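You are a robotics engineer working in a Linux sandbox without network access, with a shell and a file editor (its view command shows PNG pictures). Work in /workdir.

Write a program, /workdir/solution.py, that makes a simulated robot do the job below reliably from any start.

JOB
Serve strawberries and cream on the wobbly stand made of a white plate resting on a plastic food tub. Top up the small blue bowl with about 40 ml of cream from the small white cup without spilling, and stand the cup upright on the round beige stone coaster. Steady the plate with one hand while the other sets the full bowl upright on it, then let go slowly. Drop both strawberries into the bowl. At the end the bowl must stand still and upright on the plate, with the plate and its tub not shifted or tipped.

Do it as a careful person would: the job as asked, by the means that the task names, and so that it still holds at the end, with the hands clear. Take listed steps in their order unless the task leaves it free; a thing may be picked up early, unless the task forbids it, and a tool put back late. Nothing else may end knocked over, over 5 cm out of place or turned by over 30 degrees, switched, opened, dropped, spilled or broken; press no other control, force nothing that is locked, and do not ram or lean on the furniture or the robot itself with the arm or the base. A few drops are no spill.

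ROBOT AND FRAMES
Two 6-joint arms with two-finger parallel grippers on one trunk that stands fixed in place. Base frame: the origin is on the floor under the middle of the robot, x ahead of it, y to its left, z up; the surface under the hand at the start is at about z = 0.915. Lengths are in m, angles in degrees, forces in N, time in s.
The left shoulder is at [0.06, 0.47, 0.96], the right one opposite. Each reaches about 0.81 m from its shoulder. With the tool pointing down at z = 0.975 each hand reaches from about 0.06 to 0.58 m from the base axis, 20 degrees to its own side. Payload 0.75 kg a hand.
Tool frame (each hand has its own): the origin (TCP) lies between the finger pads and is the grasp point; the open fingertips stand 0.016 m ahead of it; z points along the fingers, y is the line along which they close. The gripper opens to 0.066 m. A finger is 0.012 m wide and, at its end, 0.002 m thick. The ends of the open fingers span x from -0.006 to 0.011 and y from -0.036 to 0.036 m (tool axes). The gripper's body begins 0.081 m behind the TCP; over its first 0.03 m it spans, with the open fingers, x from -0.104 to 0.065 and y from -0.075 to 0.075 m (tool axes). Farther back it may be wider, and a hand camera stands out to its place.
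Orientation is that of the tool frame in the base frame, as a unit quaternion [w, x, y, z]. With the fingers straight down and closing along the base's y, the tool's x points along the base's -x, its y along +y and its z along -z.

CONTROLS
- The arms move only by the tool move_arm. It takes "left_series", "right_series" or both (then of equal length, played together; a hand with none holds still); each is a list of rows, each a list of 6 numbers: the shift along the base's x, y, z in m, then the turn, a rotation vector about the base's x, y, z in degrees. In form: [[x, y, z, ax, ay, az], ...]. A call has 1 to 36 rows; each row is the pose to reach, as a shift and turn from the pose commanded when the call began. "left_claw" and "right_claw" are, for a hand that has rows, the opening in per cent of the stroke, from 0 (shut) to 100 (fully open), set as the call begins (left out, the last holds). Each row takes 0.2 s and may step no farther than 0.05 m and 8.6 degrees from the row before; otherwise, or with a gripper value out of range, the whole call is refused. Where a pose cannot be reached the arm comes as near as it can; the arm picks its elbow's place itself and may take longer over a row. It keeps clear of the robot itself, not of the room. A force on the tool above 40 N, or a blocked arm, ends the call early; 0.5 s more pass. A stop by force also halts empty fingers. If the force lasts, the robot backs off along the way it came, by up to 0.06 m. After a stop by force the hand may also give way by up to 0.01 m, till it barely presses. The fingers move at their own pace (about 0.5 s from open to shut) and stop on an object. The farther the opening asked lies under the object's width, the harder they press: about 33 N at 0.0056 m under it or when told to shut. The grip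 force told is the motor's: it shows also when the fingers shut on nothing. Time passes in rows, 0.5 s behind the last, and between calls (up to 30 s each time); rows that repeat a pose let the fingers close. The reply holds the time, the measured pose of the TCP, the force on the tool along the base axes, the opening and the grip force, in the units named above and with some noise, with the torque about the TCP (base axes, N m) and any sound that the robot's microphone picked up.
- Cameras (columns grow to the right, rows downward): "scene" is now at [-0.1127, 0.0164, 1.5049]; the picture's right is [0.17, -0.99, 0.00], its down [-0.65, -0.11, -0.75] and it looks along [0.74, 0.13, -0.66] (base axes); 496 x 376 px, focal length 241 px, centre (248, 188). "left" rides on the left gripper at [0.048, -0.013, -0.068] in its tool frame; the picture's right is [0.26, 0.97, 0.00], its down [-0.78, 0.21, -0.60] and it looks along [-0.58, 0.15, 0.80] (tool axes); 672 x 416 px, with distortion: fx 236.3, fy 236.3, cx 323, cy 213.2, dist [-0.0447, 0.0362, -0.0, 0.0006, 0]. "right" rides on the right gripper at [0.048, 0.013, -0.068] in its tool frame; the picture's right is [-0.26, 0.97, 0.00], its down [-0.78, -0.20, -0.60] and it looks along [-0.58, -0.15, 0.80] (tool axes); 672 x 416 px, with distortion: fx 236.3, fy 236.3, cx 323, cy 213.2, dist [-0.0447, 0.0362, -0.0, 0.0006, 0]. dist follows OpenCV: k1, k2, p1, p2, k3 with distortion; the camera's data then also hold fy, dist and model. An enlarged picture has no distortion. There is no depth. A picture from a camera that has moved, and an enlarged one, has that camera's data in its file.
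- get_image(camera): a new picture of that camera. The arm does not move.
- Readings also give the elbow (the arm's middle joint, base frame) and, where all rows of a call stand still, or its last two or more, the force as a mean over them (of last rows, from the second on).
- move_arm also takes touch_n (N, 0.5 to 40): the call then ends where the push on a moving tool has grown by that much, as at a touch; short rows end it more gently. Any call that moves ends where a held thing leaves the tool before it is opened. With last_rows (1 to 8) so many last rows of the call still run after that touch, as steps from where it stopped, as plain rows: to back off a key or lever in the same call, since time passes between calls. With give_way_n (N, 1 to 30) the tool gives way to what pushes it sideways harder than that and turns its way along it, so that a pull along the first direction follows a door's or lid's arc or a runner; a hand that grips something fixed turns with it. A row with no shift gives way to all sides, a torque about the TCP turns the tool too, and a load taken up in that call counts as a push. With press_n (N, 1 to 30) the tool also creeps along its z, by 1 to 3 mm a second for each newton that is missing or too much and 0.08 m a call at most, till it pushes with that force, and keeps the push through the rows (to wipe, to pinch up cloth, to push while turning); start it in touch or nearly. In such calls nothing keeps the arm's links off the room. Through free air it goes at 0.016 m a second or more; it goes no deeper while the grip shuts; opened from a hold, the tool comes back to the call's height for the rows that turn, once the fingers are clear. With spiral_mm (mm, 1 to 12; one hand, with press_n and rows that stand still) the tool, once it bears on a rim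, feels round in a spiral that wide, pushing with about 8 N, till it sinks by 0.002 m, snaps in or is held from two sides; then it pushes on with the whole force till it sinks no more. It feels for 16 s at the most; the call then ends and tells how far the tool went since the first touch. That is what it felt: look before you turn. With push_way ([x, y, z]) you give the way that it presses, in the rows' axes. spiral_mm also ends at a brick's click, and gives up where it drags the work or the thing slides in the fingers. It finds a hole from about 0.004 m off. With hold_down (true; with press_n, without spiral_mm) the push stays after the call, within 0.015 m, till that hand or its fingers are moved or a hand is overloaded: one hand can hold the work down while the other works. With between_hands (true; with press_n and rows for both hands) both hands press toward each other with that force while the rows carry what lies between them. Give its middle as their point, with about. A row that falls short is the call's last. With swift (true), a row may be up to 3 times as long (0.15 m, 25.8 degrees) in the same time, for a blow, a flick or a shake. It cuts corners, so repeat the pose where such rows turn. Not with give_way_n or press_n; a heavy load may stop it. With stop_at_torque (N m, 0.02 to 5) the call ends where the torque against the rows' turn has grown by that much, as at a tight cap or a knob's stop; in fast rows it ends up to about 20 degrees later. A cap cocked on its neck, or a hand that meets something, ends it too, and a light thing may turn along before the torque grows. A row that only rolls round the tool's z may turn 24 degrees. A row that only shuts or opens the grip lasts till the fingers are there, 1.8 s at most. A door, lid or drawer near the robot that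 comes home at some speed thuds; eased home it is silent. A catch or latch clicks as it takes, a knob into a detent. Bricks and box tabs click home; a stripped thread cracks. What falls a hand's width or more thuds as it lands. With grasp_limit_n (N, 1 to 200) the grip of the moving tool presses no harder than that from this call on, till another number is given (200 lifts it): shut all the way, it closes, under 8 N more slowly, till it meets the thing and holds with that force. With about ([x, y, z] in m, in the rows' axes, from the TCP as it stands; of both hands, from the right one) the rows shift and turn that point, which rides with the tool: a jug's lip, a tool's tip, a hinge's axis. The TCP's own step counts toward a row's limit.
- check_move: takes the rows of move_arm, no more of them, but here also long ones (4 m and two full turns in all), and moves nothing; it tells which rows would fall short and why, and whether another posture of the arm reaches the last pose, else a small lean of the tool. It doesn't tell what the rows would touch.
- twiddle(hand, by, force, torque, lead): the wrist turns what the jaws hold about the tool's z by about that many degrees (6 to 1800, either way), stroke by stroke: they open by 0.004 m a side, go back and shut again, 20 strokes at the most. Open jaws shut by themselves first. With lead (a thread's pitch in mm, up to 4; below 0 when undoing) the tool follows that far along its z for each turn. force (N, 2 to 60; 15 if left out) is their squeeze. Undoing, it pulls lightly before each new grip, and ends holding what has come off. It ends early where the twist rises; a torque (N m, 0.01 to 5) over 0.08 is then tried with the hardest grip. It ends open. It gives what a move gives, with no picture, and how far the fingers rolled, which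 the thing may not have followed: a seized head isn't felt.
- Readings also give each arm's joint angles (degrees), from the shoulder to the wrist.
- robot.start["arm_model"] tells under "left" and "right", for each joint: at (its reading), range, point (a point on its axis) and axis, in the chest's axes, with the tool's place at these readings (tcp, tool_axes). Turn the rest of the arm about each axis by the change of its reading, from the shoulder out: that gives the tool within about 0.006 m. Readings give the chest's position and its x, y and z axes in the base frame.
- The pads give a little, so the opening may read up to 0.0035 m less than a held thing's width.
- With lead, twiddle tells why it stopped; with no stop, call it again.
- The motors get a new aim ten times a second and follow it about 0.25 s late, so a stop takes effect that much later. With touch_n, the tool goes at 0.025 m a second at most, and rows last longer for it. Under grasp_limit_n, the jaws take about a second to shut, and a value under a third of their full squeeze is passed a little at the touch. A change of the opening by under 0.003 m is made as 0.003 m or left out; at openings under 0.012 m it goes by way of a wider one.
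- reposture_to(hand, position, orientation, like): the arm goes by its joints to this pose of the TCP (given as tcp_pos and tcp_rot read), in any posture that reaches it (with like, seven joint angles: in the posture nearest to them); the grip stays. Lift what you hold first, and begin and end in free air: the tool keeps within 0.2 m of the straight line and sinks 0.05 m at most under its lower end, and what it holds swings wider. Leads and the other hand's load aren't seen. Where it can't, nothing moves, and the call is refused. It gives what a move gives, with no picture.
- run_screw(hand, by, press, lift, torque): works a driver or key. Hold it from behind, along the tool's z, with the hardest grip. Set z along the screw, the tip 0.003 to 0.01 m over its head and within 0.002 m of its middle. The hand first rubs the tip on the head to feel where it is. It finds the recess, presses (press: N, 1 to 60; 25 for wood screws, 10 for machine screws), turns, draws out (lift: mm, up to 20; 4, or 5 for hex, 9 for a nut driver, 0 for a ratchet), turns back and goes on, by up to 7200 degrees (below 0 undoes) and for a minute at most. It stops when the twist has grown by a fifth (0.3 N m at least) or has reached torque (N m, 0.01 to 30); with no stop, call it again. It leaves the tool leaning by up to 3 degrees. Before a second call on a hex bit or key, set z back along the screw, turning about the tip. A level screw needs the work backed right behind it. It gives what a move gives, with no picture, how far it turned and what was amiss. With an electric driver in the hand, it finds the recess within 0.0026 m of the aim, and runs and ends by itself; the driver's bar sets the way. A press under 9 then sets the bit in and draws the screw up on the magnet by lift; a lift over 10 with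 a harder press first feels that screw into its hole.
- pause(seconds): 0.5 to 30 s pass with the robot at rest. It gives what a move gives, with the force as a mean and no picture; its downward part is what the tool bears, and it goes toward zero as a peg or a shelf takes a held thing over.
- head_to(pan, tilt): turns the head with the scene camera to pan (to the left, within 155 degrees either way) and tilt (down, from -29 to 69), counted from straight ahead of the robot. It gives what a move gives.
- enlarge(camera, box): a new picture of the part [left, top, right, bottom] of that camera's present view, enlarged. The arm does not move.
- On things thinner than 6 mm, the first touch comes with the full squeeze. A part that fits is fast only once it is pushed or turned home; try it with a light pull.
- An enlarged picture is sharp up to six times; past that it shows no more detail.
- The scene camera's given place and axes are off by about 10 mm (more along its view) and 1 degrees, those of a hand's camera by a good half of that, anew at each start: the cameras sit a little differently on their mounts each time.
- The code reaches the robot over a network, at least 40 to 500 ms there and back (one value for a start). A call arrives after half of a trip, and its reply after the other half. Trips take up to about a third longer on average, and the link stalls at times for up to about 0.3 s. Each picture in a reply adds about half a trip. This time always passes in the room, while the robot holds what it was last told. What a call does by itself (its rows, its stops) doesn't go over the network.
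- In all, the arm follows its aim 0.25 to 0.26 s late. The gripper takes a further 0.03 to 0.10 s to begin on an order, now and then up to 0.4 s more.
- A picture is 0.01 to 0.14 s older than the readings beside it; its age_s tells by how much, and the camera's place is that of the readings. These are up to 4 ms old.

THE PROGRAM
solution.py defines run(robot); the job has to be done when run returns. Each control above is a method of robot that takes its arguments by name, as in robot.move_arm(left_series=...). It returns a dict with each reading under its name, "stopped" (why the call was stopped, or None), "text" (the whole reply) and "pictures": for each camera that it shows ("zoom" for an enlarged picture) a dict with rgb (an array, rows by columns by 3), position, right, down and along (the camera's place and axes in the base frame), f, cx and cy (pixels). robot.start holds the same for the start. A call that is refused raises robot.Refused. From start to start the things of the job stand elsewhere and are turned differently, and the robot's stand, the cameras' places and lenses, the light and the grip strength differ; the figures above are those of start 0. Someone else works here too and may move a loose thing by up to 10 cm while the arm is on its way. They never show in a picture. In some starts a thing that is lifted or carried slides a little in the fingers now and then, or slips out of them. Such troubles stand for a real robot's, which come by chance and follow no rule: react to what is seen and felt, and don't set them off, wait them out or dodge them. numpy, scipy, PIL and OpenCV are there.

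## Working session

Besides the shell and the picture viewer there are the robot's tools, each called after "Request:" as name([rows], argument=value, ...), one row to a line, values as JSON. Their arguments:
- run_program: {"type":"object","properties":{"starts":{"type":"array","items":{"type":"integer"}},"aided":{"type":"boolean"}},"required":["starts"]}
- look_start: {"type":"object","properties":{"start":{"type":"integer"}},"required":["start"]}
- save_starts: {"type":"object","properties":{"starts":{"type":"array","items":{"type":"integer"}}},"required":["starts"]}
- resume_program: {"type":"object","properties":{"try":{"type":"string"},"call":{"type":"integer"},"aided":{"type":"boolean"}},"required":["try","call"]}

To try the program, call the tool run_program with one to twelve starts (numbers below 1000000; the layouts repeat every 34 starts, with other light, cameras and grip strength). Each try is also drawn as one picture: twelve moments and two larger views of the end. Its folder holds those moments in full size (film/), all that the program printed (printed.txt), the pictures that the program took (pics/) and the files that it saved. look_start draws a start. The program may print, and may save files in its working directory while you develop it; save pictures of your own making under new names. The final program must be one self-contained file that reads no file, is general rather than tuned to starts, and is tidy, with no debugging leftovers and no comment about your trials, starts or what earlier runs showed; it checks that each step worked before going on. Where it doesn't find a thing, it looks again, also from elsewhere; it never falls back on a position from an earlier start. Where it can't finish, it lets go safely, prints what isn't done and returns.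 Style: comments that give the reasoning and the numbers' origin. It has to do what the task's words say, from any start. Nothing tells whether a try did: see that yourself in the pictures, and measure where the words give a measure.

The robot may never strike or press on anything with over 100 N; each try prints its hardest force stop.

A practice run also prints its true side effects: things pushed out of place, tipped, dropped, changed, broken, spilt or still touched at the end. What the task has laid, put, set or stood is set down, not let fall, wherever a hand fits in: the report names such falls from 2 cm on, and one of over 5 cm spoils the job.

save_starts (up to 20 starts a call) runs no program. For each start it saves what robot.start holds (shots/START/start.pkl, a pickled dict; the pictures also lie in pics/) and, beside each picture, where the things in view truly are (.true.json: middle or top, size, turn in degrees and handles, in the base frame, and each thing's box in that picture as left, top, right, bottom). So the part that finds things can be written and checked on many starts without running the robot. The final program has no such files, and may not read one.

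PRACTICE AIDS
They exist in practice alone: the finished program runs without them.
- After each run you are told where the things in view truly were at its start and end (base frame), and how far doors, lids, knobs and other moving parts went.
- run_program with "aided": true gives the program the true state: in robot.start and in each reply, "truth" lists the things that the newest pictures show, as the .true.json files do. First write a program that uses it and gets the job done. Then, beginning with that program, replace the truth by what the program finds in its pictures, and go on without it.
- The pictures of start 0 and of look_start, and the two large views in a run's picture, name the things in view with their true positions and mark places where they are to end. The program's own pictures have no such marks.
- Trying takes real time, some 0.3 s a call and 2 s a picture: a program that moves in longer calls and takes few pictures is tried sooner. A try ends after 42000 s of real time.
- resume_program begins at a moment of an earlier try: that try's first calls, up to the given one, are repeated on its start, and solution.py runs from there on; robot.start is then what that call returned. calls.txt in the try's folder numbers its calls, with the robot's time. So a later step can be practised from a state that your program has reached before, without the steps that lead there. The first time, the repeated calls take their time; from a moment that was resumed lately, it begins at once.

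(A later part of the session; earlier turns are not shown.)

```bash
cd /workdir && cat dev/p1_geom.py dev/p3_robot.py
```

```text
"""Serve strawberries and cream on a plate that rests on a food tub.

The head camera maps the counter. A planner with a ball model of the arms picks
grasps and paths that clear what was seen, above all the television beside the
cup. The hands lie some millimetres and degrees from where they are read, so
every approach is steered by fitting the thing's outline in the hand's camera.
The cream is measured by how far its level rises in the bowl.

Lengths are in metres; angles are in radians unless a name says otherwise.
"""
import contextlib
import copy

import cv2
import numpy as np
from scipy import ndimage
from scipy.spatial.transform import Rotation

X, Y, Z = 0, 1, 2
UP = np.array([0.0, 0.0, 1.0])
rad = np.radians
COUNTER = 0.915  # height of the work surface, from the job's description


class Trouble(Exception):
    """A step did not work out; the message says what was seen or felt."""


# ---------------------------------------------------------------- geometry

def turn(axis, angle):
    """Rotation matrices about a base axis, for any array of angles."""
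    angle = np.asarray(angle, float)
    i, j = (axis + 1) % 3, (axis + 2) % 3
    m = np.zeros(angle.shape + (3, 3))
    m[..., axis, axis] = 1
    m[..., i, i] = m[..., j, j] = np.cos(angle)
    m[..., j, i] = np.sin(angle)
    m[..., i, j] = -np.sin(angle)
    return m


def spin(vector):
    return Rotation.from_rotvec(vector).as_matrix()


def spin_between(start, end):
    """Rotation vector, in base axes, that takes one orientation to another."""
    return Rotation.from_matrix(end @ flip(start)).as_rotvec()


def apply(rot, vector):
    return (rot @ np.asarray(vector, float)[..., None])[..., 0]


def flip(rot):
    return np.swapaxes(rot, -1, -2)


def heading(azimuth):
    return turn(Z, azimuth)[..., X]


def bearing(vector):
    return np.arctan2(vector[..., Y], vector[..., X])


def apart(a, b):
    """Distance as seen from above."""
    return np.linalg.norm((a - b)[..., :2], axis=-1)


def aim(azimuth, pitch, roll=0.0):
    """Tool orientation: fingers toward the azimuth, pitched below level."""
    return turn(Z, azimuth) @ turn(Y, np.pi / 2 + pitch) @ turn(Z, roll)


def eased(count):
    """Fractions of a move that starts and ends gently, so cream won't slosh."""
    return (1 - np.cos(np.pi * np.arange(1, count + 1) / count)) / 2


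# -------------------------------------------------------------- kinematics

# Link lengths as in robot.start["arm_model"]. The joints here are waist,
# shoulder, elbow, forearm roll, wrist bend and wrist roll, none mirrored.
SHOULDER = {"left": np.array([0.06, 0.47, 0.96]), "right": np.array([0.06, -0.47, 0.96])}
UPPER_ARM, FOREARM, HAND = 0.3058, 0.300, 0.1997
KINK = rad(11.23)  # the elbow sits this far ahead of the upper arm's line
# Inside the joint ranges. The wrist is also kept from unbent, where small turns of the
# tool need large ones of the joints, and the elbow from straight: the joints' friction
# reads as up to 22 N / sin(bend), which reaches the 40 N stop under 45 degrees.
Q_LOW = rad([-110, -95, 31, -165, 10, -160])
Q_HIGH = rad([110, 70, 170, 165, 127, 160])
Q_MARGIN = rad([8, 8, 15, 8, 8, 8])
STROKE = 0.066
TIP = 0.016  # the fingertips stand this far ahead of the TCP


def forward(shoulder, q):
    """Elbow, TCP and tool orientation for any array of joint angles."""
    q = np.moveaxis(np.asarray(q), -1, 0)
    waist = turn(Z, q[0])
    elbow = shoulder + UPPER_ARM * (waist @ turn(Y, q[1] + KINK))[..., Z]
    forearm = waist @ turn(Y, q[1] + q[2])
    rot = forearm @ turn(Z, q[3]) @ turn(Y, q[4]) @ turn(Z, q[5])
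    return elbow, elbow + FOREARM * forearm[..., Z] + HAND * rot[..., Z], rot


def inverse(shoulder, tcp, rot):
    """Joint angles, elbow up; a pose out of reach gets a straight elbow."""
    wrist = tcp - HAND * rot[..., Z] - shoulder
    square = np.sum(wrist ** 2, -1)
    bend = np.arccos(np.clip((square - UPPER_ARM ** 2 - FOREARM ** 2) / (2 * UPPER_ARM * FOREARM), -1, 1))
    lean = (np.arctan2(apart(wrist, 0), wrist[..., Z])
            - np.arctan2(FOREARM * np.sin(bend), UPPER_ARM + FOREARM * np.cos(bend)))
    m = flip(turn(Z, bearing(wrist)) @ turn(Y, lean + bend)) @ rot
    return np.stack([bearing(wrist), lean - KINK, bend + KINK, bearing(m[..., Z]),
                     np.arccos(np.clip(m[..., Z, Z], -1, 1)), np.arctan2(m[..., Z, Y], -m[..., Z, X])], -1)


def hand_balls(side, opening):
    """Balls (x, y, z, radius) in the tool frame that cover the hand.

    Sizes follow the robot's description and pictures of the gripper. The
    first TIP_BALLS are the finger ends, which go close to things on purpose.
    """
    finger = [(0.003, 0.001, 0.011, 0.006), (0.003, 0.003, -0.004, 0.009), (0.001, 0.007, -0.022, 0.014),
              (-0.012, 0.012, -0.045, 0.016), (0.012, 0.012, -0.045, 0.016),
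              (-0.014, 0.014, -0.066, 0.018), (0.014, 0.014, -0.066, 0.018)]
    fingers = [(x, sign * (opening / 2 + y), z, r) for x, y, z, r in finger for sign in (-1, 1)]
    rail = [(x, y, -0.088, 0.021) for x in (-0.012, 0.012) for y in np.linspace(-0.054, 0.054, 5)]
    cameras = [(0.048, -0.013 if side == "left" else 0.013, -0.068, 0.016),
               (-0.08, 0, -0.1, 0.031), (-0.045, 0, -0.11, 0.022)]
    wrist = [(0, 0, -0.12, 0.032), (0, 0, -0.16, 0.035), (0, 0, -0.2, 0.038)]
    return np.array(fingers + rail + cameras + wrist)


TIP_BALLS = 6
# Fraction of the way along the link, and radius.
FOREARM_BALLS = np.array([(0, 0.06), (0.15, 0.045), (0.3, 0.03), (0.42, 0.028), (0.54, 0.028),
                          (0.66, 0.036), (0.78, 0.04), (0.89, 0.04)])
UPPER_ARM_BALLS = np.array([(0.3, 0.05), (0.55, 0.05), (0.8, 0.05)])


def arm_balls(shoulder, q, hand):
    """Centres and radii, in the base frame, of the hand's and links' balls."""
    elbow, tcp, rot = forward(shoulder, q)
    elbow, wrist = elbow[..., None, :], (tcp - HAND * rot[..., Z])[..., None, :]
    centres = np.concatenate([tcp[..., None, :] + hand[:, :3] @ flip(rot),
                              elbow + (wrist - elbow) * FOREARM_BALLS[:, :1],
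                              shoulder + (elbow - shoulder) * UPPER_ARM_BALLS[:, :1]], -2)
    return centres, np.concatenate([hand[:, 3], FOREARM_BALLS[:, 1], UPPER_ARM_BALLS[:, 1]])


# ---------------------------------------------------------------- planning
# An obstacle is a function that gives, for balls, the gap to it as a multiple
# of the margin wanted there: 1 is just enough "room", 0 is touching.

def block(origin, low, high, margin):
    middle, half = np.add(low, high) / 2, np.subtract(high, low) / 2

    def room(centres, radii):
        out = np.abs(centres - origin - middle) - half
        return (np.linalg.norm(np.maximum(out, 0), axis=-1) + np.minimum(out.max(-1), 0) - radii) / margin
    return room


def post(foot, radius, height, margin):
    def room(centres, radii):
        side = apart(centres, foot) - radius
        above = np.abs(centres[..., Z] - foot[Z] - height / 2) - height / 2
        inside = np.minimum(np.maximum(side, above), 0)
        return (np.hypot(np.maximum(side, 0), np.maximum(above, 0)) + inside - radii) / margin
    return room


def ball_cluster(others, other_radii, margin):
    def room(centres, radii):
        square = np.sum(centres ** 2, -1)[..., None] - 2 * centres @ others.T + np.sum(others ** 2, -1)
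        return ((np.sqrt(np.maximum(square, 0)) - other_radii).min(-1) - radii) / margin
    return room


def counter_top(margin):
    return lambda centres, radii: (centres[..., Z] - radii - COUNTER) / margin


def sparing(obstacle, count=TIP_BALLS):
    """The same obstacle, but free to the hand's first balls."""
    return lambda centres, radii: obstacle(centres[..., count:, :], radii[count:])


def rooms(shoulder, q, hand, obstacles):
    """Room to each obstacle and, last, to the joint limits."""
    centres, radii = arm_balls(shoulder, q, hand)
    joints = (np.minimum(q - Q_LOW, Q_HIGH - q) / Q_MARGIN).min(-1)
    return np.stack([obstacle(centres, radii).min(-1) for obstacle in obstacles] + [joints], -1)


def merit(room):
    """Zero where all margins are kept with half as much again to spare."""
    return -np.sum(np.maximum(1.5 - room, 0) ** 2 + 8 * np.maximum(0.9 - room, 0) ** 2, -1)


LEAST_ROOM = 0.4  # less than this is within the errors of map and arm


def plan(shoulder, start, goal, spread, joints_of, hand, obstacles):
    """A smooth path from start to goal, as a function of the fraction done.

    The path is a cubic curve through whatever space joints_of maps to joint
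    angles. Its two bulges are searched by the cross-entropy method.
    """
    def curve(bulges, t):
        t = t[:, None]
        return (start + (goal - start) * t + 3 * t * (1 - t) ** 2 * bulges[..., :1, :]
                + 3 * t ** 2 * (1 - t) * bulges[..., 1:, :])

    random = np.random.default_rng(0)
    for widening in (1, 2, 3):
        mean, width = np.zeros((2, len(start))), np.tile(spread, (2, 1)) * widening
        best = mean
        for _ in range(9):
            tries = np.concatenate([best[None], random.normal(mean, width, (24 * widening + 16,) + mean.shape)])
            q = joints_of(curve(tries, np.linspace(0, 1, 24)))
            steps = np.diff(q, axis=1)
            cost = (np.sum(steps ** 2 * [2, 2, 2, 0.5, 0.5, 0.3], axis=(1, 2))
                    - merit(rooms(shoulder, q, hand, obstacles)).mean(1))
            elite = tries[np.argsort(cost)[:8]]
            best, mean, width = elite[0], elite.mean(0), 0.35 * width + 0.7 * elite.std(0)
        q = joints_of(curve(best, np.linspace(0, 1, 80)))
        room = rooms(shoulder, q, hand, obstacles)
        # A path can't have more room than its own ends have.
        needed = np.minimum(LEAST_ROOM, np.minimum(room[0], room[-1]) - 0.15)
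        if np.all(room >= needed) and np.abs(np.diff(q, axis=0)).max() < rad(12):
            return lambda t: joints_of(curve(best, t))
    raise Trouble("there is no free way for the arm")


# ------------------------------------------------------------ arms and head

ROW = 0.2  # seconds
MOST_ROWS = 36
# Top speeds of the TCP in m/s; turns count by the way that they move the wrist.
FREE, CARRY, CLOSE, CREEP = 0.16, 0.07, 0.05, 0.015
PAD = np.array([0.0035, 0, 0.008])  # middle of the fingers' last 16 mm, in the tool frame
# The hand is some millimetres and 2 to 6 degrees from where it is read, mostly
# through the wrist; the map is off by as much as the head camera is.
FIRST_DOUBT = spread(0.015, 0.015, 0.006, *rad([1, 1, 1, 3, 3, 3]))
DRIFT = spread(0.002, 0.002, 0.002, *rad([0.4, 0.4, 0.4, 1.5, 1.5, 1.5]))  # with each long move
# The fingers are told to shut, so without their load they close to less than this.
LEAST_OPENING = {"cup": 0.045, "bowl": 0.0007, "strawberry": 0.018}


def play(q):
    """How far its command must lead each joint before it moves down, or up, its range.

    Measured in free air; the shoulder's depends on how far it holds the hand out.
    """
    reach = apart(forward(np.zeros(3), q)[1], 0)
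    return rad([[-0.13, -0.05 - 4.4 * reach, -0.85, -0.25, -0.4, -0.15],
                [0.13, 0.65 - 1.7 * reach, 0.1, 0.2, 0.2, 0.15]])


def close_up(robot, camera, whole, model, leeway):
    """An enlarged picture that holds the model's outline with leeway around it."""
    low, high = np.zeros(2), whole.size.astype(float)
    if model:
        _, points, pixels, _ = trace(whole, model)
        if len(points):
            border = leeway * whole.focal / np.median(whole.depth(points))
            low, high = np.clip([pixels.min(0) - border, pixels.max(0) + border], 0, whole.size)
    half = whole.size * np.clip(np.max((high - low) / whole.size), 1 / 6, 1) / 2  # sharp up to six times
    middle = np.clip((low + high) / 2, half, whole.size - half)
    box = np.clip([middle - half, middle + half], 0, whole.size)
    return View(robot.enlarge(camera=camera, box=box.ravel().tolist())["pictures"]["zoom"])


class Load:
    """A thing in the fingers, with its foot and axes in the tool frame."""

    def __init__(self, item, foot, rot):
        self.item, self.foot, self.rot = item, foot, rot
        self.origin = item.foot  # where it can be put back
        self.first_depth, self.first_axis = self.depth, rot[:, Z]
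        self.doubt = 0.0  # how far it may have slid down unseen

    @property
    def depth(self):
        """How far under its rim the fingers' middle reaches, and so how far it can slide."""
        return self.item.shape.height - (PAD - self.foot) @ self.rot[:, Z]

    @property
    def slid(self):
        return max(self.first_depth - self.depth, 0) + self.doubt

    @property
    def firm(self):
        """Whether it sits as it was taken, within twice what a grasp errs by."""
        return self.slid < 0.007 and self.first_axis @ self.rot[:, Z] > np.cos(rad(10))

    def tool_pose(self, foot, axes):
        """The pose of the tool that gives the thing this foot and these axes."""
        rot = axes @ flip(self.rot)
        return foot - apply(rot, self.foot), rot

    def ball(self):
        shape = self.item.shape
        return np.append(self.foot + self.rot[:, Z] * shape.height / 2, shape.size)


class Arm:
    """Moves an arm smoothly and tracks where its hand is on the map.

    `error` is the shift of the shoulder on the map, then the offsets of the six
    joints from their readings. `doubt` is its covariance: moves widen it, and
    looks at a mapped thing narrow it.
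    """

    def __init__(self, robot, side):
        self.robot, self.side, self.base = robot, side, SHOULDER[side]
        self.error, self.doubt = np.zeros(9), FIRST_DOUBT
        self.learnt = np.zeros((2, 6))  # what this arm's play differs by
        self.load = None
        self.landmark, self.looked_at = None, self.base  # the thing that was last looked for, and where
        self.way_out = None  # where the hand came from, while it is close to things
        self.approach_opening = STROKE  # how wide its fingers were then
        self.note(robot.start)
        self.sent = self.read
        # The camera in the tool frame: as stated, and as found by calibrate().
        view = View(robot.start["pictures"][side])
        self.stated = view.placed((view.eye - self.tcp) @ self.rot, view.axes @ self.rot)
        self.camera = None

    def note(self, reply):
        w, x, y, z = reply[f"{self.side}_tcp_rot"]
        self.read = inverse(self.base, np.array(reply[f"{self.side}_tcp_pos"]),
                            Rotation.from_quat([x, y, z, w]).as_matrix())
        self.posture = reply[f"{self.side}_joint angles"]
        self.opening = reply[f"{self.side}_gripper_width"]

    def pose(self, error):
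        return forward(self.base + error[..., :3], self.read + error[..., 3:])[1:]

    @property
    def shoulder(self):
        return self.base + self.error[:3]

    @property
    def joints(self):
        return self.read + self.error[3:]

    @property
    def tcp(self):
        return self.pose(self.error)[0]

    @property
    def rot(self):
        return self.pose(self.error)[1]

    def uncertainty(self, point):
        """How far off its place a mapped point may seem to lie, as seen from the hand."""
        tcp, rot = self.pose(self.error + np.linalg.cholesky(self.doubt).T)
        return np.linalg.norm(apply(flip(rot), point - tcp) - (point - self.tcp) @ self.rot)

    def hand(self, opening=None):
        """The hand's balls: as it is now, or empty with the given opening."""
        if opening is not None:
            return hand_balls(self.side, opening)
        return np.vstack([self.hand(self.opening), self.load.ball()]) if self.load else self.hand(self.opening)

    def balls(self):
        return arm_balls(self.shoulder, self.joints, self.hand())

    def hold(self, item, azimuth):
        """Take over a mapped thing as the load; its x axis is to point to the azimuth."""
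        self.load = Load(item, (item.foot - self.tcp) @ self.rot, self.rot.T @ turn(Z, azimuth))
        self.doubt = self.doubt + DRIFT / 2
        item.foot, item.sure = None, False

    def holds(self, item):
        return bool(self.load) and self.load.item is item

    def load_pose(self):
        return self.tcp + self.rot @ self.load.foot, self.rot @ self.load.rot

    # Moving

    def at_ease(self):
        """The command in the middle of the joints' play, where they neither push nor sag."""
        return self.read + (play(self.read) + self.learnt).mean(0)

    def sync(self):
        """Command the present pose anew, since rows count from a command that no reply tells."""
        self.sent = self.at_ease()
        _, tcp, rot = forward(self.base, self.sent)
        x, y, z, w = Rotation.from_matrix(rot).as_quat()
        try:
            self.note(self.robot.reposture_to(hand=self.side, position=tcp.tolist(), orientation=[w, x, y, z],
                                              like=self.posture))
        except self.robot.Refused:
            self.sent = self.read

    def command(self, commands, **options):
        """Send joint commands as rows, with more rows between those that are too far apart."""
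        commands = np.array([self.sent, *commands])
        _, tcp, rot = forward(self.base, commands)
        steps = np.maximum(np.linalg.norm(np.diff(tcp, axis=0), axis=1) / 0.045,
                           np.linalg.norm(spin_between(rot[:-1], rot[1:]), axis=1) / rad(8))
        commands = np.concatenate([np.linspace(a, b, int(step) + 2)[1:]
                                   for a, b, step in zip(commands, commands[1:], steps)])
        for first in range(0, len(commands), MOST_ROWS):
            part = commands[first:first + MOST_ROWS]
            _, tcp, rot = forward(self.base, [self.sent, *part])
            rows = np.hstack([tcp[1:] - tcp[0], np.degrees(spin_between(rot[0], rot[1:]))])
            reply = self.robot.move_arm(**{f"{self.side}_series": rows.tolist()}, **options)
            self.sent = part[-1]
            self.note(reply)
            if reply["stopped"]:
                self.sync()
                raise Trouble(f"the {self.side} arm stopped: {reply['stopped']}")

    def send(self, joints, learn=True):
        """Pass through these joint angles, one a row, each command leading by the joint's play."""
        before, lead, commands = self.read, self.sent - self.read, []
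        for target in joints - self.error[3:]:
            limits = play(target) + self.learnt
            # The lead changes sides within the first 0.15 degrees of a reversal.
            lead = np.clip(lead + (target - before) * (limits[1] - limits[0]) / rad(0.15), *limits)
            commands.append(target + lead)
            before = target
        tcp, rot = self.tcp, self.rot
        self.command(commands + commands[-1:])
        way = np.linalg.norm(self.tcp - tcp) / 0.3 + np.linalg.norm(spin_between(rot, self.rot)) / 2
        self.doubt = self.doubt + DRIFT * way
        if learn:
            at_limit = np.isclose(limits, lead)
            surprise = np.clip(self.sent - self.read - lead, -rad(0.8), rad(0.8)) * at_limit.any(0)
            self.learnt = np.clip(self.learnt + surprise * np.where(at_limit, 0.7, 0.3), -rad(1.2), rad(1.2))
            self.learnt[1] = np.maximum(self.learnt[1], self.learnt[0] - 0.6 * np.ptp(play(self.read), axis=0))

    def follow(self, path, speed, learn=True):
        """Go along a path of joint angles, in calls that each start and end gently."""
        fractions = np.linspace(0, 1, 41)
        _, tcp, rot = forward(self.shoulder, path(fractions))
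        turned = np.linalg.norm(spin_between(rot[:-1], rot[1:]), axis=1)
        way = np.maximum(np.linalg.norm(np.diff(tcp, axis=0), axis=1), 1.5 * HAND * turned)
        way = np.concatenate([[0], np.cumsum(way + 1e-9)])
        rows = np.pi / 2 * way[-1] / speed / ROW
        calls = int(rows / (MOST_ROWS - 5)) + 1
        for k in range(calls):
            done = (k + eased(int(rows / calls) + 2)) / calls
            self.send(path(np.interp(done * way[-1], way, fractions)), learn)

    def line(self, tcp, rot, speed, learn=True):
        start_tcp, start_rot = self.tcp, self.rot
        turning = spin_between(start_rot, rot)
        self.follow(lambda t: inverse(self.shoulder, start_tcp + (tcp - start_tcp) * t[:, None],
                                      spin(turning * t[:, None]) @ start_rot), speed, learn)

    def reach(self, tcp, rot, speed, tolerance=0.002):
        """Go straight to a pose, and repeat for what friction has left undone."""
        for _ in range(4):
            if np.linalg.norm(self.tcp - tcp) < tolerance and np.linalg.norm(spin_between(self.rot, rot)) < rad(1):
                return
            self.line(tcp, rot, speed)
        if np.linalg.norm(self.tcp - tcp) > tolerance + 0.006:
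            raise Trouble(f"the {self.side} hand does not get to its place")

    def travel(self, tcp, rot, obstacles):
        """Go round the obstacles to a pose; a vessel in the hand turns only about the vertical."""
        self.way_out = None
        if not (self.load and self.load.item.shape in (CUP, BOWL)):
            path = plan(self.shoulder, self.joints, inverse(self.shoulder, tcp, rot), rad([20, 20, 20, 15, 20, 10]),
                        lambda q: q, self.hand(), obstacles)
            return self.follow(path, 1.5 * CARRY if self.load else FREE)

        def joints_of(state):
            return inverse(self.shoulder, state[..., :3], turn(Z, state[..., 3]) @ rot)

        def swung_by(angle):
            return plan(self.shoulder, np.append(self.tcp, -angle), np.append(tcp, 0), [0.05, 0.05, 0.04, 0.4],
                        joints_of, self.hand(), obstacles)

        swing = spin_between(self.rot, rot)[Z]
        try:
            path = swung_by(swing)
        except Trouble:
            path = swung_by(swing - np.copysign(2 * np.pi, swing))
        self.reach(*forward(self.shoulder, path(np.zeros(1))[0])[1:], CLOSE, 0.01)
        self.follow(path, CARRY)

    def grip(self, width, limit=200, seconds=0.6):
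        self.command([self.at_ease()] * round(seconds / ROW), grasp_limit_n=limit,
                     **{f"{self.side}_claw": float(np.clip(100 * width / STROKE, 0, 100))})

    def await_fingers(self):
        """Stand still till the opening holds; under a low force limit the fingers only creep."""
        for _ in range(6):
            before = self.opening
            self.command([self.sent])
            if abs(self.opening - before) < 0.0005:
                return

    def clasp(self, limit, seconds):
        self.grip(0, limit, seconds)
        self.await_fingers()

    def let_go(self, width):
        """Ease the squeeze, then open in the smallest steps that the gripper makes."""
        self.load = None
        for opening in (*np.arange(self.opening + 0.004, width - 0.003, 0.004)[:2], width):
            self.grip(opening, limit=3, seconds=0.8)

    # Seeing

    def look(self, model=None, leeway=0.0):
        """A picture placed on the map, with the fingers marked as hiding what is behind them."""
        view = close_up(self.robot, self.side, self.mounted(self.camera, self.error), model, leeway)
        # A picture tells the read pose with more digits than a reply does.
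        rot = view.axes.T @ self.stated.axes
        self.read = inverse(self.base, view.eye - rot @ self.stated.eye, rot)
        view = self.mounted(view, self.error)
        for sign in (-1, 1):
            view.cover(self.tcp + finger_hull(sign, self.opening) @ self.rot.T, 0.001)
        return view

    def mounted(self, view, error):
        """The view, with its camera put where it is if the arm has this error."""
        tcp, rot = self.pose(error)
        return view.placed(tcp + rot @ self.camera.eye, self.camera.axes @ rot.T)

    def fit_load(self, view, slide, swivel):
        """Fit the load's outline, taking it to have slid and swivelled by about this much."""
        load, shape = self.load, self.load.item.shape

        def model(eye):
            return [(ANY, *edge[1:]) for edge in shape.at(load.foot, load.rot)(eye)]

        # Between the flat pads it slides and swivels far more easily than it moves across them.
        return Fit(lambda x: view.moved(x, PAD), model, np.append(slide * load.rot[:, Z] * [1, 0, 1], [0, swivel, 0]),
                   spread(0.004, 0.0015, 0.004, *rad([2, 6, 2])), 0.01 * view.focal / view.depth(load.ball()[:3]),
                   shape.rough, tries=3)

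    def track_load(self):
        """See how a vessel sits in the fingers; where it does not show as before, try all ways to slide."""
        load = self.load
        view = self.look(load.item.shape.at(*self.load_pose()), 0.03).placed(self.camera.eye, self.camera.axes)
        fit = self.fit_load(view, 0, 0)
        if not fit.holds(0.88, 0.25) or fit.surprise > 5:
            others = [self.fit_load(view, slide, swivel) for slide in np.arange(0, load.depth + TIP / 2, 0.01)
                      for swivel in rad([-30, -15, 0, 15, 30])]
            fit = max(fit, *others, key=lambda fit: fit.support * fit.score)
        if not fit.holds(0.75, 0.25):
            load.doubt = max(load.depth, 0) + TIP / 2
            return
        load.doubt = 0.0
        if fit.prior.any() or fit.score > 1.15 * fit.score_unmoved:
            back = spin(-fit.mean[3:])
            load.foot, load.rot = PAD + back @ (load.foot - PAD - fit.mean[:3]), back @ load.rot

    def check_load(self, firm=False):
        """Make sure that the load is still held and, if asked for, that it has not slid far."""
        item = self.load.item
        if self.opening < LEAST_OPENING[item.name]:
            self.load = None
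            if item.shape is BERRY:
                item.shape = FALLEN_BERRY
            raise Trouble(f"the {item.name} is not in the hand")
        if item.shape in (CUP, BOWL):
            self.track_load()
        if firm and not self.load.firm:
            raise Trouble(f"the {item.name} has slid in the fingers")

    def calibrate(self):
        """Find the camera's true place on the hand from the open fingertips."""
        model = finger_edges(self.opening)
        view = close_up(self.robot, self.side, self.stated, model, 0.02).placed(self.stated.eye, self.stated.axes)
        fit = Fit(lambda x: view.moved(x, view.eye), model, np.zeros(6), spread(*[0.006] * 3, *[rad(0.6)] * 3),
                  0.018 * view.focal / view.depth(np.zeros(3)), tries=8)
        if not fit.holds(0.75, 0.9):
            raise Trouble(f"the {self.side} camera does not show the fingertips clearly")
        self.camera = self.stated.moved(fit.mean, self.stated.eye)


class Head:
    """The scene camera; `error` is its shift and turn on the mount, in its own axes."""

    def __init__(self, robot, arms):
        self.robot, self.arms = robot, arms
        self.error = np.zeros(6)
        self.angles = self.whole = None

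    def turn_to(self, angles):
        if angles != self.angles:
            self.robot.head_to(pan=angles[0], tilt=angles[1])
            self.angles = angles
            self.whole = View(self.robot.get_image(camera="scene")["pictures"]["scene"])

    def corrected(self, view):
        return view.moved((self.error.reshape(2, 3) @ view.axes).ravel(), view.eye)

    def look(self, model=None, leeway=0.0):
        view = self.corrected(close_up(self.robot, "scene", self.corrected(self.whole), model, leeway))
        for arm in self.arms:
            view.cover_balls(*arm.balls())
        return view

    def sightline(self, item, leeway):
        """An obstacle in the place of the cone through which the head sees an item."""
        along = np.linspace(0.04, 0.7, 16)
        return ball_cluster(item.top + along[:, None] * (self.whole.eye - item.top),
                            (item.shape.radius + leeway) * (1 - along), 0.01)
```

```bash
cd /workdir && cat dev/p2_vision.py
```

```text
# ------------------------------------------------------------------ vision

# Colour measures, as weights on the logarithms of red, green and blue. Their
# steps across an edge do not depend on exposure or colour cast.
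LIGHT = (0.33, 0.34, 0.33)
DARK = (-0.2, -0.2, -0.2)
WHITE = (-0.4, 0, 1)
COOL = (-1, 0, 1)
TEAL = (-1, 0.5, 0.5)
RED = (0.6, -0.3, -0.3)
BEIGE = (-0.6, 2.4, -1.4)
ANY = (0, 0, 0)  # stands for a change of any kind, where the background is unknown


class View:
    """An undistorted picture and the place of its camera."""

    def __init__(self, picture):
        self.rgb = picture["rgb"]
        self.logs = np.log(cv2.GaussianBlur(self.rgb.astype(np.float32), (0, 0), 0.8) + 12)
        self.eye = np.array(picture["position"], float)
        self.axes = Rotation.from_matrix([picture[k] for k in ("right", "down", "along")]).as_matrix()
        self.focal = picture["f"]
        self.centre = np.array([picture["cx"], picture["cy"]]) - 0.5
        self.size = np.array(self.rgb.shape[1::-1])
        self.covered = np.zeros(self.rgb.shape[:2], np.uint8)  # where the robot is in the way

    def placed(self, eye, axes):
        view = copy.copy(self)
        view.eye, view.axes = eye, axes
        return view

    def moved(self, change, pivot):
        """The camera shifted by change[:3] and turned by change[3:] about the pivot."""
        rot = spin(change[3:])
        return self.placed(pivot + change[:3] + rot @ (self.eye - pivot), self.axes @ rot.T)

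    def depth(self, points):
        return (points - self.eye) @ self.axes[Z]

    def project(self, points):
        local = (points - self.eye) @ self.axes.T
        return local[..., :2] / np.maximum(local[..., 2:], 1e-3) * self.focal + self.centre

    def shows(self, pixels):
        inside = np.all((pixels > 2) & (pixels < self.size - 3), -1)
        return inside & (sample(self.covered, pixels) == 0)

    def cover(self, points, border):
        """Mark the hull of these points, and a border round it, as hidden."""
        points = points[self.depth(points) > 0.005]
        if len(points) > 2:
            hull = cv2.convexHull(np.clip(self.project(points), -2e4, 2e4).astype(np.int32))
            width = 2 * border * self.focal / np.median(self.depth(points))
            cv2.fillConvexPoly(self.covered, hull, 1)
            cv2.polylines(self.covered, [hull], True, 1, int(np.clip(width, 1, 100)))

    def cover_balls(self, centres, radii):
        depths = self.depth(centres)
        for pixel, depth, radius in zip(self.project(centres), depths, radii):
            if depth > 0.1:
                cv2.circle(self.covered, tuple(int(v) for v in pixel), int(radius * self.focal / depth), 1, -1)


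def sample(image, pixels):
    """The image's values at any array of pixel places."""
    places = np.clip(pixels, -1, 1e4).astype(np.float32).reshape(len(pixels), -1, 2)
    values = cv2.remap(image, places, None, cv2.INTER_LINEAR, borderMode=cv2.BORDER_REPLICATE)
    return values.reshape(pixels.shape[:-1] + image.shape[2:])


# An edge is (colour measure, points, tangents, outward directions); the
# measure is higher on its inner side. A model is a function that gives the
# edges which show from an eye's place.

def segment(colour, start, end, outward, count):
    start, end = np.array(start, float), np.array(end, float)
    return (colour, np.linspace(start, end, count), np.tile(end - start, (count, 1)), np.tile(outward, (count, 1)))


def arc(colour, radius, height, angles, inward=False):
    out = heading(angles)
    return colour, out * radius + UP * height, heading(angles + np.pi / 2), -out if inward else out


ROUGH = 0.00025  # how far a true outline strays from its model, unless a shape says more


class Round:
    """An upright round thing, given by (radius, height) pairs from its foot up."""

    def __init__(self, name, profile, colour, rim=None, glazed=False, rough=ROUGH):
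        self.name, self.profile, self.colour, self.rough = name, np.array(profile), colour, rough
        self.rim = rim  # inner radius of a rim that shows as a light ring
        self.glazed = glazed
        self.radius = self.profile[:, 0].max()
        self.top_radius, self.height = profile[-1]
        self.size = np.hypot(self.radius, self.height / 2)

    def edges(self, eye, spacing=None):
        """The outline: it runs where faces toward the eye meet faces away from it."""
        count = int(2 * np.pi * self.radius / spacing) if spacing else 96
        angles = bearing(eye) + 2 * np.pi * np.arange(count) / count
        if self.glazed and eye[Z] - self.height > np.tan(rad(60)) * (apart(eye, 0) - self.top_radius):
            # From so steeply above, the wall mirrors what is around it, and only the rim shows.
            return [arc(self.colour, self.top_radius, self.height, angles)]
        facing = np.full(count, eye[Z] < 0)
        edges = []
        for (r0, z0), (r1, z1) in zip(self.profile[:-1], self.profile[1:]):
            flare = (r1 - r0) / (z1 - z0)
            limit = (r0 + flare * (eye[Z] - z0)) / max(apart(eye, 0), 1e-6)
            below, facing = facing, np.cos(angles - bearing(eye)) > limit
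            if abs(limit) < 1:
                steps = max(1, int((z1 - z0) * count / (2 * np.pi * self.radius)))
                ends = [np.array([r0, 0, z0]) + np.array([r1 - r0, 0, z1 - z0]) * f
                        for f in (0.45 / steps, 1 - 0.5 / steps)]
                for rot in turn(Z, bearing(eye) + np.array([-1, 1]) * np.arccos(limit)):
                    edges.append(segment(self.colour, rot @ ends[0], rot @ ends[1], rot @ [1, 0, -flare], steps))
            edges.append(self.crease(r0, z0, angles[facing != below], eye))
        from_above = eye[Z] > self.height
        if self.rim and eye[Z] > self.height + 0.15 * apart(eye, 0):
            edges.append(arc(LIGHT, self.top_radius, self.height, angles))
            edges.append(arc(LIGHT, self.rim, self.height, angles, inward=True))
        else:
            edges.append(self.crease(self.top_radius, self.height, angles[facing != from_above], eye))
        return edges

    def crease(self, radius, height, angles, eye):
        colour, points, tangents, _ = arc(self.colour, radius, height, angles)
        return colour, points, tangents, points - UP * self.height / 2

    def at(self, foot, rot=np.eye(3)):
        return lambda eye: [(colour, foot + points @ rot.T, tangents @ rot.T, outward @ rot.T)
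                            for colour, points, tangents, outward in self.edges((eye - foot) @ rot)]

    def surface(self, foot, rot=np.eye(3)):
        rings = [arc(None, r, z, np.arange(24) * np.pi / 12)[1] for r, z in self.profile]
        return foot + np.concatenate(rings) @ rot.T


# The things' shapes, measured by fitting these outlines to close pictures.
CUP = Round("cup", [(0.022, 0), (0.030, 0.020), (0.028, 0.050)], COOL, rim=0.0248)
BOWL = Round("bowl", [(0.0357, 0), (0.0437, 0.060)], TEAL, glazed=True, rough=0.00035)
COASTER = Round("coaster", [(0.049, 0.006), (0.049, 0.007)], BEIGE, rough=0.0004)
PLATE = Round("plate", [(0.092, 0.0165), (0.092, 0.0195)], WHITE, rough=0.00035)
BERRY = Round("strawberry", [(0.010, 0), (0.0162, 0.006), (0.0155, 0.017), (0.0035, 0.036)], RED, rough=0.0009)
# One that has slipped from the fingers may lie any way round, so it counts as a rough ball.
FALLEN_BERRY = Round("strawberry", [(0.007, 0), (0.0155, 0.008), (0.0155, 0.020), (0.007, 0.029)], RED, rough=0.0017)
TUB_HEIGHT = 0.063  # with its lid; the plate's foot is this far above the counter
TUB_RADIUS = 0.082  # to the lid's corners
PLATE_FLOOR = 0.0065  # above the plate's foot
FLANGE_SLOPE = rad(13.5)
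BOWL_FLARE = np.arctan2(BOWL.top_radius - BOWL.profile[0, 0], BOWL.height)
BOWL_WALL = 0.002
# The vessels' hollows, as (radius, height) pairs.
BOWL_INSIDE = BOWL.profile - [BOWL_WALL, 0]
CUP_INSIDE = np.array([(0.020, 0.003), (0.0268, 0.020), (CUP.rim, CUP.height)])


def inner_radius(inside, height):
    return np.interp(height, inside[:, 1], inside[:, 0])


def volume(inside, low, high):
    return np.pi * np.mean(inner_radius(inside, np.linspace(low, high, 50)) ** 2) * (high - low)


def television_edges(corner):
    """Left and lower edge of the screen; corner is on the counter below them."""
    return lambda eye: [
        segment(DARK, corner + [0.012, 0, 0.07], corner + [0.012, 0, 0.2], [0, 1, 0], 25),
        segment(DARK, corner + [-0.012, -0.004, 0.04], corner + [-0.012, -0.2, 0.04], -UP, 25)]


def television_blocks(corner, leeway):
    """Screen, power button, the bulge on its back and its left foot, measured in pictures."""
    return [block(corner, [-0.014, -0.58, 0.04], [0.014, 0.003, 0.362], 0.028 + leeway),
            block(corner, [-0.008, 0, 0.08], [0.008, 0.012, 0.1], 0.028 + leeway),
            block(corner, [-0.047, -0.50, 0.055], [0, -0.08, 0.228], 0.028 + leeway),
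            block(corner, [-0.097, -0.04, 0], [0.097, -0.008, 0.016], 0.015 + leeway),
            block(corner, [-0.055, -0.05, 0], [0.055, -0.02, 0.045], 0.015 + leeway)]


def finger_corners(sign, opening):
    """Corners of a finger's end, and the directions of its long edges."""
    y = sign * opening / 2
    return (np.array([0.0083, y, TIP]), np.array([-0.0014, y, TIP]),
            np.array([0.214, sign * 0.42, -1]), np.array([-0.34, sign * 0.09, -1]))


def finger_edges(opening):
    edges = []
    for sign in (-1, 1):
        near, far, outer, inner = finger_corners(sign, opening)
        back = near + [0, sign * 0.002, 0]
        edges += [segment(DARK, back + 0.002 * outer, back + 0.014 * outer, [1, 0.3 * sign, 0.5], 10),
                  segment(DARK, 0.85 * near + 0.15 * far, 0.15 * near + 0.85 * far, [0, -sign, 0], 8),
                  segment(DARK, far + 0.002 * inner, far + 0.014 * inner, [0, -sign, 0], 10)]
    return lambda eye: edges


def finger_hull(sign, opening):
    near, far, outer, inner = finger_corners(sign, opening)
    inner_face = [1, 0, 1]
    return np.array([near, far, near + [0, sign * 0.002, 0], near + 0.05 * outer, far + 0.07 * inner,
                     near + 0.05 * outer * inner_face, far + 0.07 * inner * inner_face])


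def trace(view, model):
    """The model's points that show: colours, places, pixels and outward normals."""
    edges = model(view.eye)
    colours = np.concatenate([np.tile(edge[0], (len(edge[1]), 1)) for edge in edges])
    points, tangents, outward = (np.concatenate([edge[k] for edge in edges]) for k in (1, 2, 3))
    pixels = view.project(points)
    along = view.project(points + 1e-4 * tangents) - pixels
    normals = along[:, ::-1] * [1, -1] / (np.linalg.norm(along, axis=1, keepdims=True) + 1e-12)
    normals *= np.sign(np.sum(normals * (view.project(points + 1e-4 * outward) - pixels), 1))[:, None]
    ahead = view.depth(points) > 0.02
    return colours[ahead], points[ahead], pixels[ahead], normals[ahead]


def step(colours, inner, outer):
    """How far each point's own colour measure falls from inner to outer; points run along the first axis."""
    fall = inner - outer
    return np.where(colours.any(1)[:, None], np.einsum("pc,pkc->pk", colours, fall),
                    np.sqrt(np.mean(fall ** 2, -1)))


def match_outline(view, colours, pixels, normals, reach, gap):
    """Where the outline, shifted up to reach and scaled a little, has most contrast."""
    steps = np.arange(-int(reach / gap) - 1, int(reach / gap) + 2) * gap
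    shifts = np.stack(np.meshgrid(steps, steps), -1).reshape(-1, 2)
    shifts = shifts[np.linalg.norm(shifts, axis=1) <= reach + gap / 2]
    some = slice(None, None, 1 + len(pixels) // 110)
    middle = pixels.mean(0)
    best = (-np.inf, pixels)
    for scale in 1.035 ** np.array([0, -1, 1, -2, 2, -3, 3, -4, 4]):
        scaled = middle + (pixels - middle) * scale
        spots, across = scaled[some, None] + shifts, gap * normals[some, None]
        inner, outer, beyond = (sample(view.logs, spots + k * across) for k in (-1, 1, 2))
        # The step must last beyond the edge: a thin line is no outline.
        contrast = np.minimum(step(colours[some], inner, outer), step(colours[some], inner, beyond))
        score = (np.clip(contrast, -0.1, 0.2) * view.shows(spots)).mean(0)
        if score.max() > best[0]:
            best = (score.max(), scaled + shifts[score.argmax()])
    return best[1]


def nearest_edges(view, colours, pixels, normals, reach, per_mm):
    """Distance along each normal to a falling edge, and its height; that is 0 where there is none."""
    line = int(3 + 1.6 * per_mm)  # half the width, in samples, of the painted line on the plate's rim
    offsets = np.arange(-int(2 * reach) - 3 - 2 * line, int(2 * reach) + 4 + 2 * line) / 2
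    spots = pixels[:, None] + normals[:, None] * offsets[:, None]
    along = normals[:, None, ::-1] * [1, -1]
    profile = sum(sample(view.logs, spots + k * along) for k in (-1, 0, 1)) / 3
    on_plate = np.all(colours == WHITE)
    if on_plate:
        profile = ndimage.grey_closing(profile, (1, 2 * line + 1, 1))
    profile = profile[:, 2 * line:-2 * line]
    fall = step(colours, profile[:, :-4], profile[:, 4:])
    before, here, after = fall[:, :-2], fall[:, 1:-1], fall[:, 2:]
    offsets = offsets[2 * line + 3:-2 * line - 3]
    peaks = (here >= before) & (here > after) & (here > (0.04 if on_plate else 0.015))
    # Strength counts, but a faint edge close by beats a strong one far off.
    score = peaks * np.sqrt(np.clip(here, 0, 0.3)) * np.exp(-0.8 * (offsets / reach) ** 2)
    pick = np.arange(len(pixels)), score.argmax(1)
    a, b, c = before[pick], here[pick], after[pick]
    distance = offsets[pick[1]] + 0.25 * (a - c) / np.minimum(a - 2 * b + c, -1e-9) * peaks[pick]
    return distance, b * peaks[pick] * view.shows(pixels + normals * distance[:, None])


class Fit:
    """Fits a camera's place to a model's edges: one step of a Kalman filter.

    view_of maps a parameter vector to a placed view; mean and cov are what was
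    known of it before. The outline is sought within `search` pixels, `tries` times.
    Afterwards `seen` is the share of the outline that shows, and `expected` the share
    that was to show; `support` is the share of the seen points that lie on an edge;
    `score` also weighs how strong these edges are; `surprise` is the squared
    distance from the prior, in standard deviations.
    """

    def __init__(self, view_of, model, mean, cov, search, rough=ROUGH, tries=1):
        self.view_of, self.model, self.prior, self.prior_info = view_of, model, mean, np.linalg.inv(cov)
        self.mean, self.cov = mean, cov
        self.support = self.seen = self.expected = self.score = self.score_unmoved = self.surprise = 0.0
        view = view_of(mean)
        _, points, pixels, _ = trace(view, model)
        if len(points) < 12:
            return
        self.seen = self.expected = view.shows(pixels).mean()
        self.per_mm = 1e-3 * view.focal / np.median(view.depth(points))
        self.noise = max(0.6, 1000 * rough * self.per_mm)  # in pixels
        self.fine = 2.4 * self.noise
        gap = max(1.3 * self.per_mm, self.fine)
        self.settle(mean, 1.5 * self.fine)
        self.score_unmoved = self.score
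        # A search only shifts and scales the outline; places drawn from the prior give it other shapes.
        draws = np.random.default_rng(0).multivariate_normal(mean, cov, tries - 1)
        for start in [mean, *draws]:
            self.search(start, search, max(gap, search / 20))
            self.search(self.mean, 4 * gap, gap)
            if self.support > 0.85:
                break

    def search(self, mean, reach, gap):
        view = self.view_of(mean)
        colours, points, pixels, normals = trace(view, self.model)
        if len(points) >= 12:
            targets = match_outline(view, colours, pixels, normals, reach, gap)
            shown = view.shows(targets)
            self.settle(self.solve(mean, points[shown], targets[shown], normals[shown], 2 * gap)[0], 3 * gap)

    def settle(self, mean, first_reach):
        """Draw the outline to ever nearer edges; keep the result if it is the best so far."""
        for reach in np.geomspace(first_reach, self.fine, 6):
            view = self.view_of(mean)
            colours, points, pixels, normals = trace(view, self.model)
            if len(points) < 12:
                return
            distance, height = nearest_edges(view, colours, pixels, normals, reach, self.per_mm)
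            found = height > 0
            if found.sum() < 10:
                return
            mean, cov = self.solve(mean, points[found], (pixels + normals * distance[:, None])[found],
                                   normals[found], reach / 3)
        shown = view.shows(pixels)
        height = height * shown * (np.abs(distance) < 0.7 * self.fine)
        score = np.sqrt(np.minimum(height, 0.15)).mean()
        surprise = (mean - self.prior) @ self.prior_info @ (mean - self.prior)
        if score > self.score and surprise < 30:  # far beyond chance for the five things that an outline tells
            self.mean, self.cov, self.score, self.surprise = mean, cov, score, surprise
            self.seen, self.support = shown.mean(), np.count_nonzero(height) / max(shown.sum(), 1)

    def solve(self, mean, points, targets, normals, tolerance):
        def misses(x):
            return np.sum((self.view_of(x).project(points) - targets) * normals, 1)

        for _ in range(3):
            miss = misses(mean)
            slope = np.stack([(misses(mean + 1e-6 * e) - miss) / 1e-6 for e in np.eye(len(mean))], 1)
            # Neighbouring points err alike, so only every fourth counts as news.
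            weight = 0.25 / self.noise ** 2 / (1 + (miss / tolerance) ** 2)
            cov = np.linalg.inv(self.prior_info + slope.T @ (slope * weight[:, None]))
            mean = mean - cov @ (self.prior_info @ (mean - self.prior) + slope.T @ (weight * miss))
        return mean, cov

    def holds(self, support, seen=0.35):
        return self.support >= support and self.seen >= seen


def spread(*sigmas):
    return np.diag(np.square(sigmas))


def fit_standing(view, model, search, rough=ROUGH):
    """The fit of a thing that stands upright at a known height; it gives the thing's shift."""
    return Fit(lambda x: view.placed(view.eye - x, view.axes), model, np.zeros(3), spread(0.03, 0.03, 0.002),
               search, rough)


def cream_level(view, foot, inside):
    """Height of the cream's edge on a vessel's far wall, or None where that is hidden.

    The cream is lighter than either vessel's wall. The median along the wall
    is not misled by drops that cling to it.
    """
    rim_radius, rim_height = inside[-1]
    heights = np.arange(0.005, rim_height - 0.003, 0.00025)
    angles = bearing(foot - view.eye) + rad(np.linspace(-45, 45, 31))
    wall = foot + heading(angles)[:, None] * inner_radius(inside, heights)[:, None] + UP * heights[:, None]
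    at_rim = wall + (view.eye - wall) * ((rim_height - heights) / (view.eye[Z] - foot[Z] - heights))[:, None]
    pixels = view.project(wall)
    shown = view.shows(pixels) & (apart(at_rim, foot) < rim_radius - 0.001)
    light = np.ma.masked_array(sample(view.logs, pixels) @ LIGHT, ~shown)
    fall = light[:, :-8] - light[:, 8:]
    fall = np.ma.median(fall, 0).filled(0) * (fall.count(0) >= 10)
    near = slice(max(fall.argmax() - 8, 0), fall.argmax() + 9)
    if fall.max() < 0.05 or not fall[near].all():
        return None
    return np.average(heights[4:-4][near], weights=np.maximum(fall[near] - fall.max() / 3, 0))


def count_berries(view, bowl_foot):
    """How many strawberries show through the bowl's mouth, on a grid of millimetres across it."""
    steps = np.arange(-45, 46) / 1000
    mouth = bowl_foot + np.stack(np.meshgrid(steps, steps, BOWL.height), -1)[:, :, 0]
    pixels = view.project(mouth)
    inside = view.shows(pixels) & (apart(mouth, bowl_foot) < BOWL.top_radius - 2 * BOWL_WALL)
    if not inside.any():
        return 0
    light, cool = (sample(view.logs, pixels) @ colour for colour in (LIGHT, COOL))
    cream = inside & (light >= np.percentile(light[inside], 75))
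    red = inside & (cool < np.median(cool[cream]) - 0.4)
    blobs = cv2.connectedComponentsWithStats(red.astype(np.uint8))[2][1:]
    # Behind the near wall, one still shows over 100 square millimetres; two that touch are longer than one.
    return sum(1 + (max(width, height) > 45) for _, _, width, height, area in blobs if area > 60)


def band(values, low, high, soft):
    return np.clip((values - low) / soft + 0.5, 0, 1) * np.clip((high - values) / soft + 0.5, 0, 1)


def counter_grid(height, step):
    """Places on the part of the counter that the arms can reach."""
    x, y = np.meshgrid(np.arange(0.24, 0.86, step), np.arange(-0.66, 0.66, step), indexing="ij")
    return np.stack([x, y, np.full_like(x, height)], -1)


def likeness(view, thing):
    """How much each pixel looks like the thing, from 0 to 1.

    Colours are taken against the counter's own, which removes exposure and
    colour cast. The bands enclose what the things showed in varied light.
    """
    pixels = view.project(counter_grid(COUNTER, 0.02).reshape(-1, 3))
    logs = sample(view.logs, pixels)[view.shows(pixels)]
    logs = logs[logs.mean(1) > np.median(logs.mean(1)) - 0.3]
    red, green, blue = np.moveaxis(view.logs - np.median(logs, 0), -1, 0)
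    light, warm, yellow = (red + green + blue) / 3, red - blue, green - (red + blue) / 2
    if thing is PLATE:
        return band(light, 0.08, 9, 0.1) * band(warm, -9, -0.16, 0.1)
    if thing is CUP:
        return band(light, -0.45, 9, 0.2) * band(warm, -0.5, -0.12, 0.08)
    if thing is BOWL:
        return band(light, -1.3, 0, 0.2) * band(warm, -9, -0.35, 0.15) * band(yellow, 0.04, 9, 0.04)
    if thing is COASTER:
        return band(light, -0.3, 9, 0.2) * band(warm, -0.12, 0.45, 0.08) * band(yellow, 0.028, 9, 0.03)
    if thing in (BERRY, FALLEN_BERRY):
        return band(warm, 0.5, 9, 0.3) * band(light, -1.2, 9, 0.2)
    return band(light, -9, -1.1, 0.4)  # the television


def peaks(grid, score, least, separation, count):
    found = []
    score = score.copy()
    while len(found) < count and score.max() > least:
        found.append(grid.reshape(-1, 3)[score.argmax()])
        score[apart(grid, found[-1]) < separation] = -1
    return found


def candidates(view, thing, height):
    """Likely feet of the thing: its colour inside its outline, and not around it."""
    like = cv2.GaussianBlur(likeness(view, thing).astype(np.float32), (0, 0), 0.7)
    feet = counter_grid(height, 0.008)
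    eye = view.eye - feet.mean((0, 1))
    edges = thing.edges(np.array([apart(eye, 0), 0, eye[Z]]), thing.radius / 4)
    outline = np.concatenate([edge[1] for edge in (edges[:-1] if thing.rim else edges)])
    middle = UP * thing.profile[:, 1].mean()
    to_eye = flip(turn(Z, bearing(view.eye - feet)))

    def share(scale):
        pixels = view.project(feet[..., None, :] + (middle + (outline - middle) * scale) @ to_eye)
        return (sample(like, pixels) * view.shows(pixels)).mean(-1)

    border = 0.008 / thing.radius
    # Nothing red lies close to a strawberry, whereas the corner of a red mat has red beside it.
    strictness = 4 if thing.colour is RED else 1
    score = (share(1 - min(border, 0.35)) + share(0.6)) / 2 - strictness * share(1 + 1.4 * border)
    return peaks(feet, score, 0.15, 0.035, 4)


def television_corner(view):
    """The screen's lower left corner: dark right of and above it, light around it."""
    like = likeness(view, None).astype(np.float32)
    corners = counter_grid(COUNTER, 0.006)
    score = 1.0
    for _, points, _, outward in television_edges(np.zeros(3))(view.eye):
        inner, outer = (sample(like, view.project(corners[..., None, :] + (points + k * outward)[::2]))
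                        for k in (-0.012, 0.012))
        score = score * np.maximum(inner - outer, 0).mean(-1)
    found = peaks(corners, score, 0.2, 0.05, 1)
    return found[0] if found else None
```

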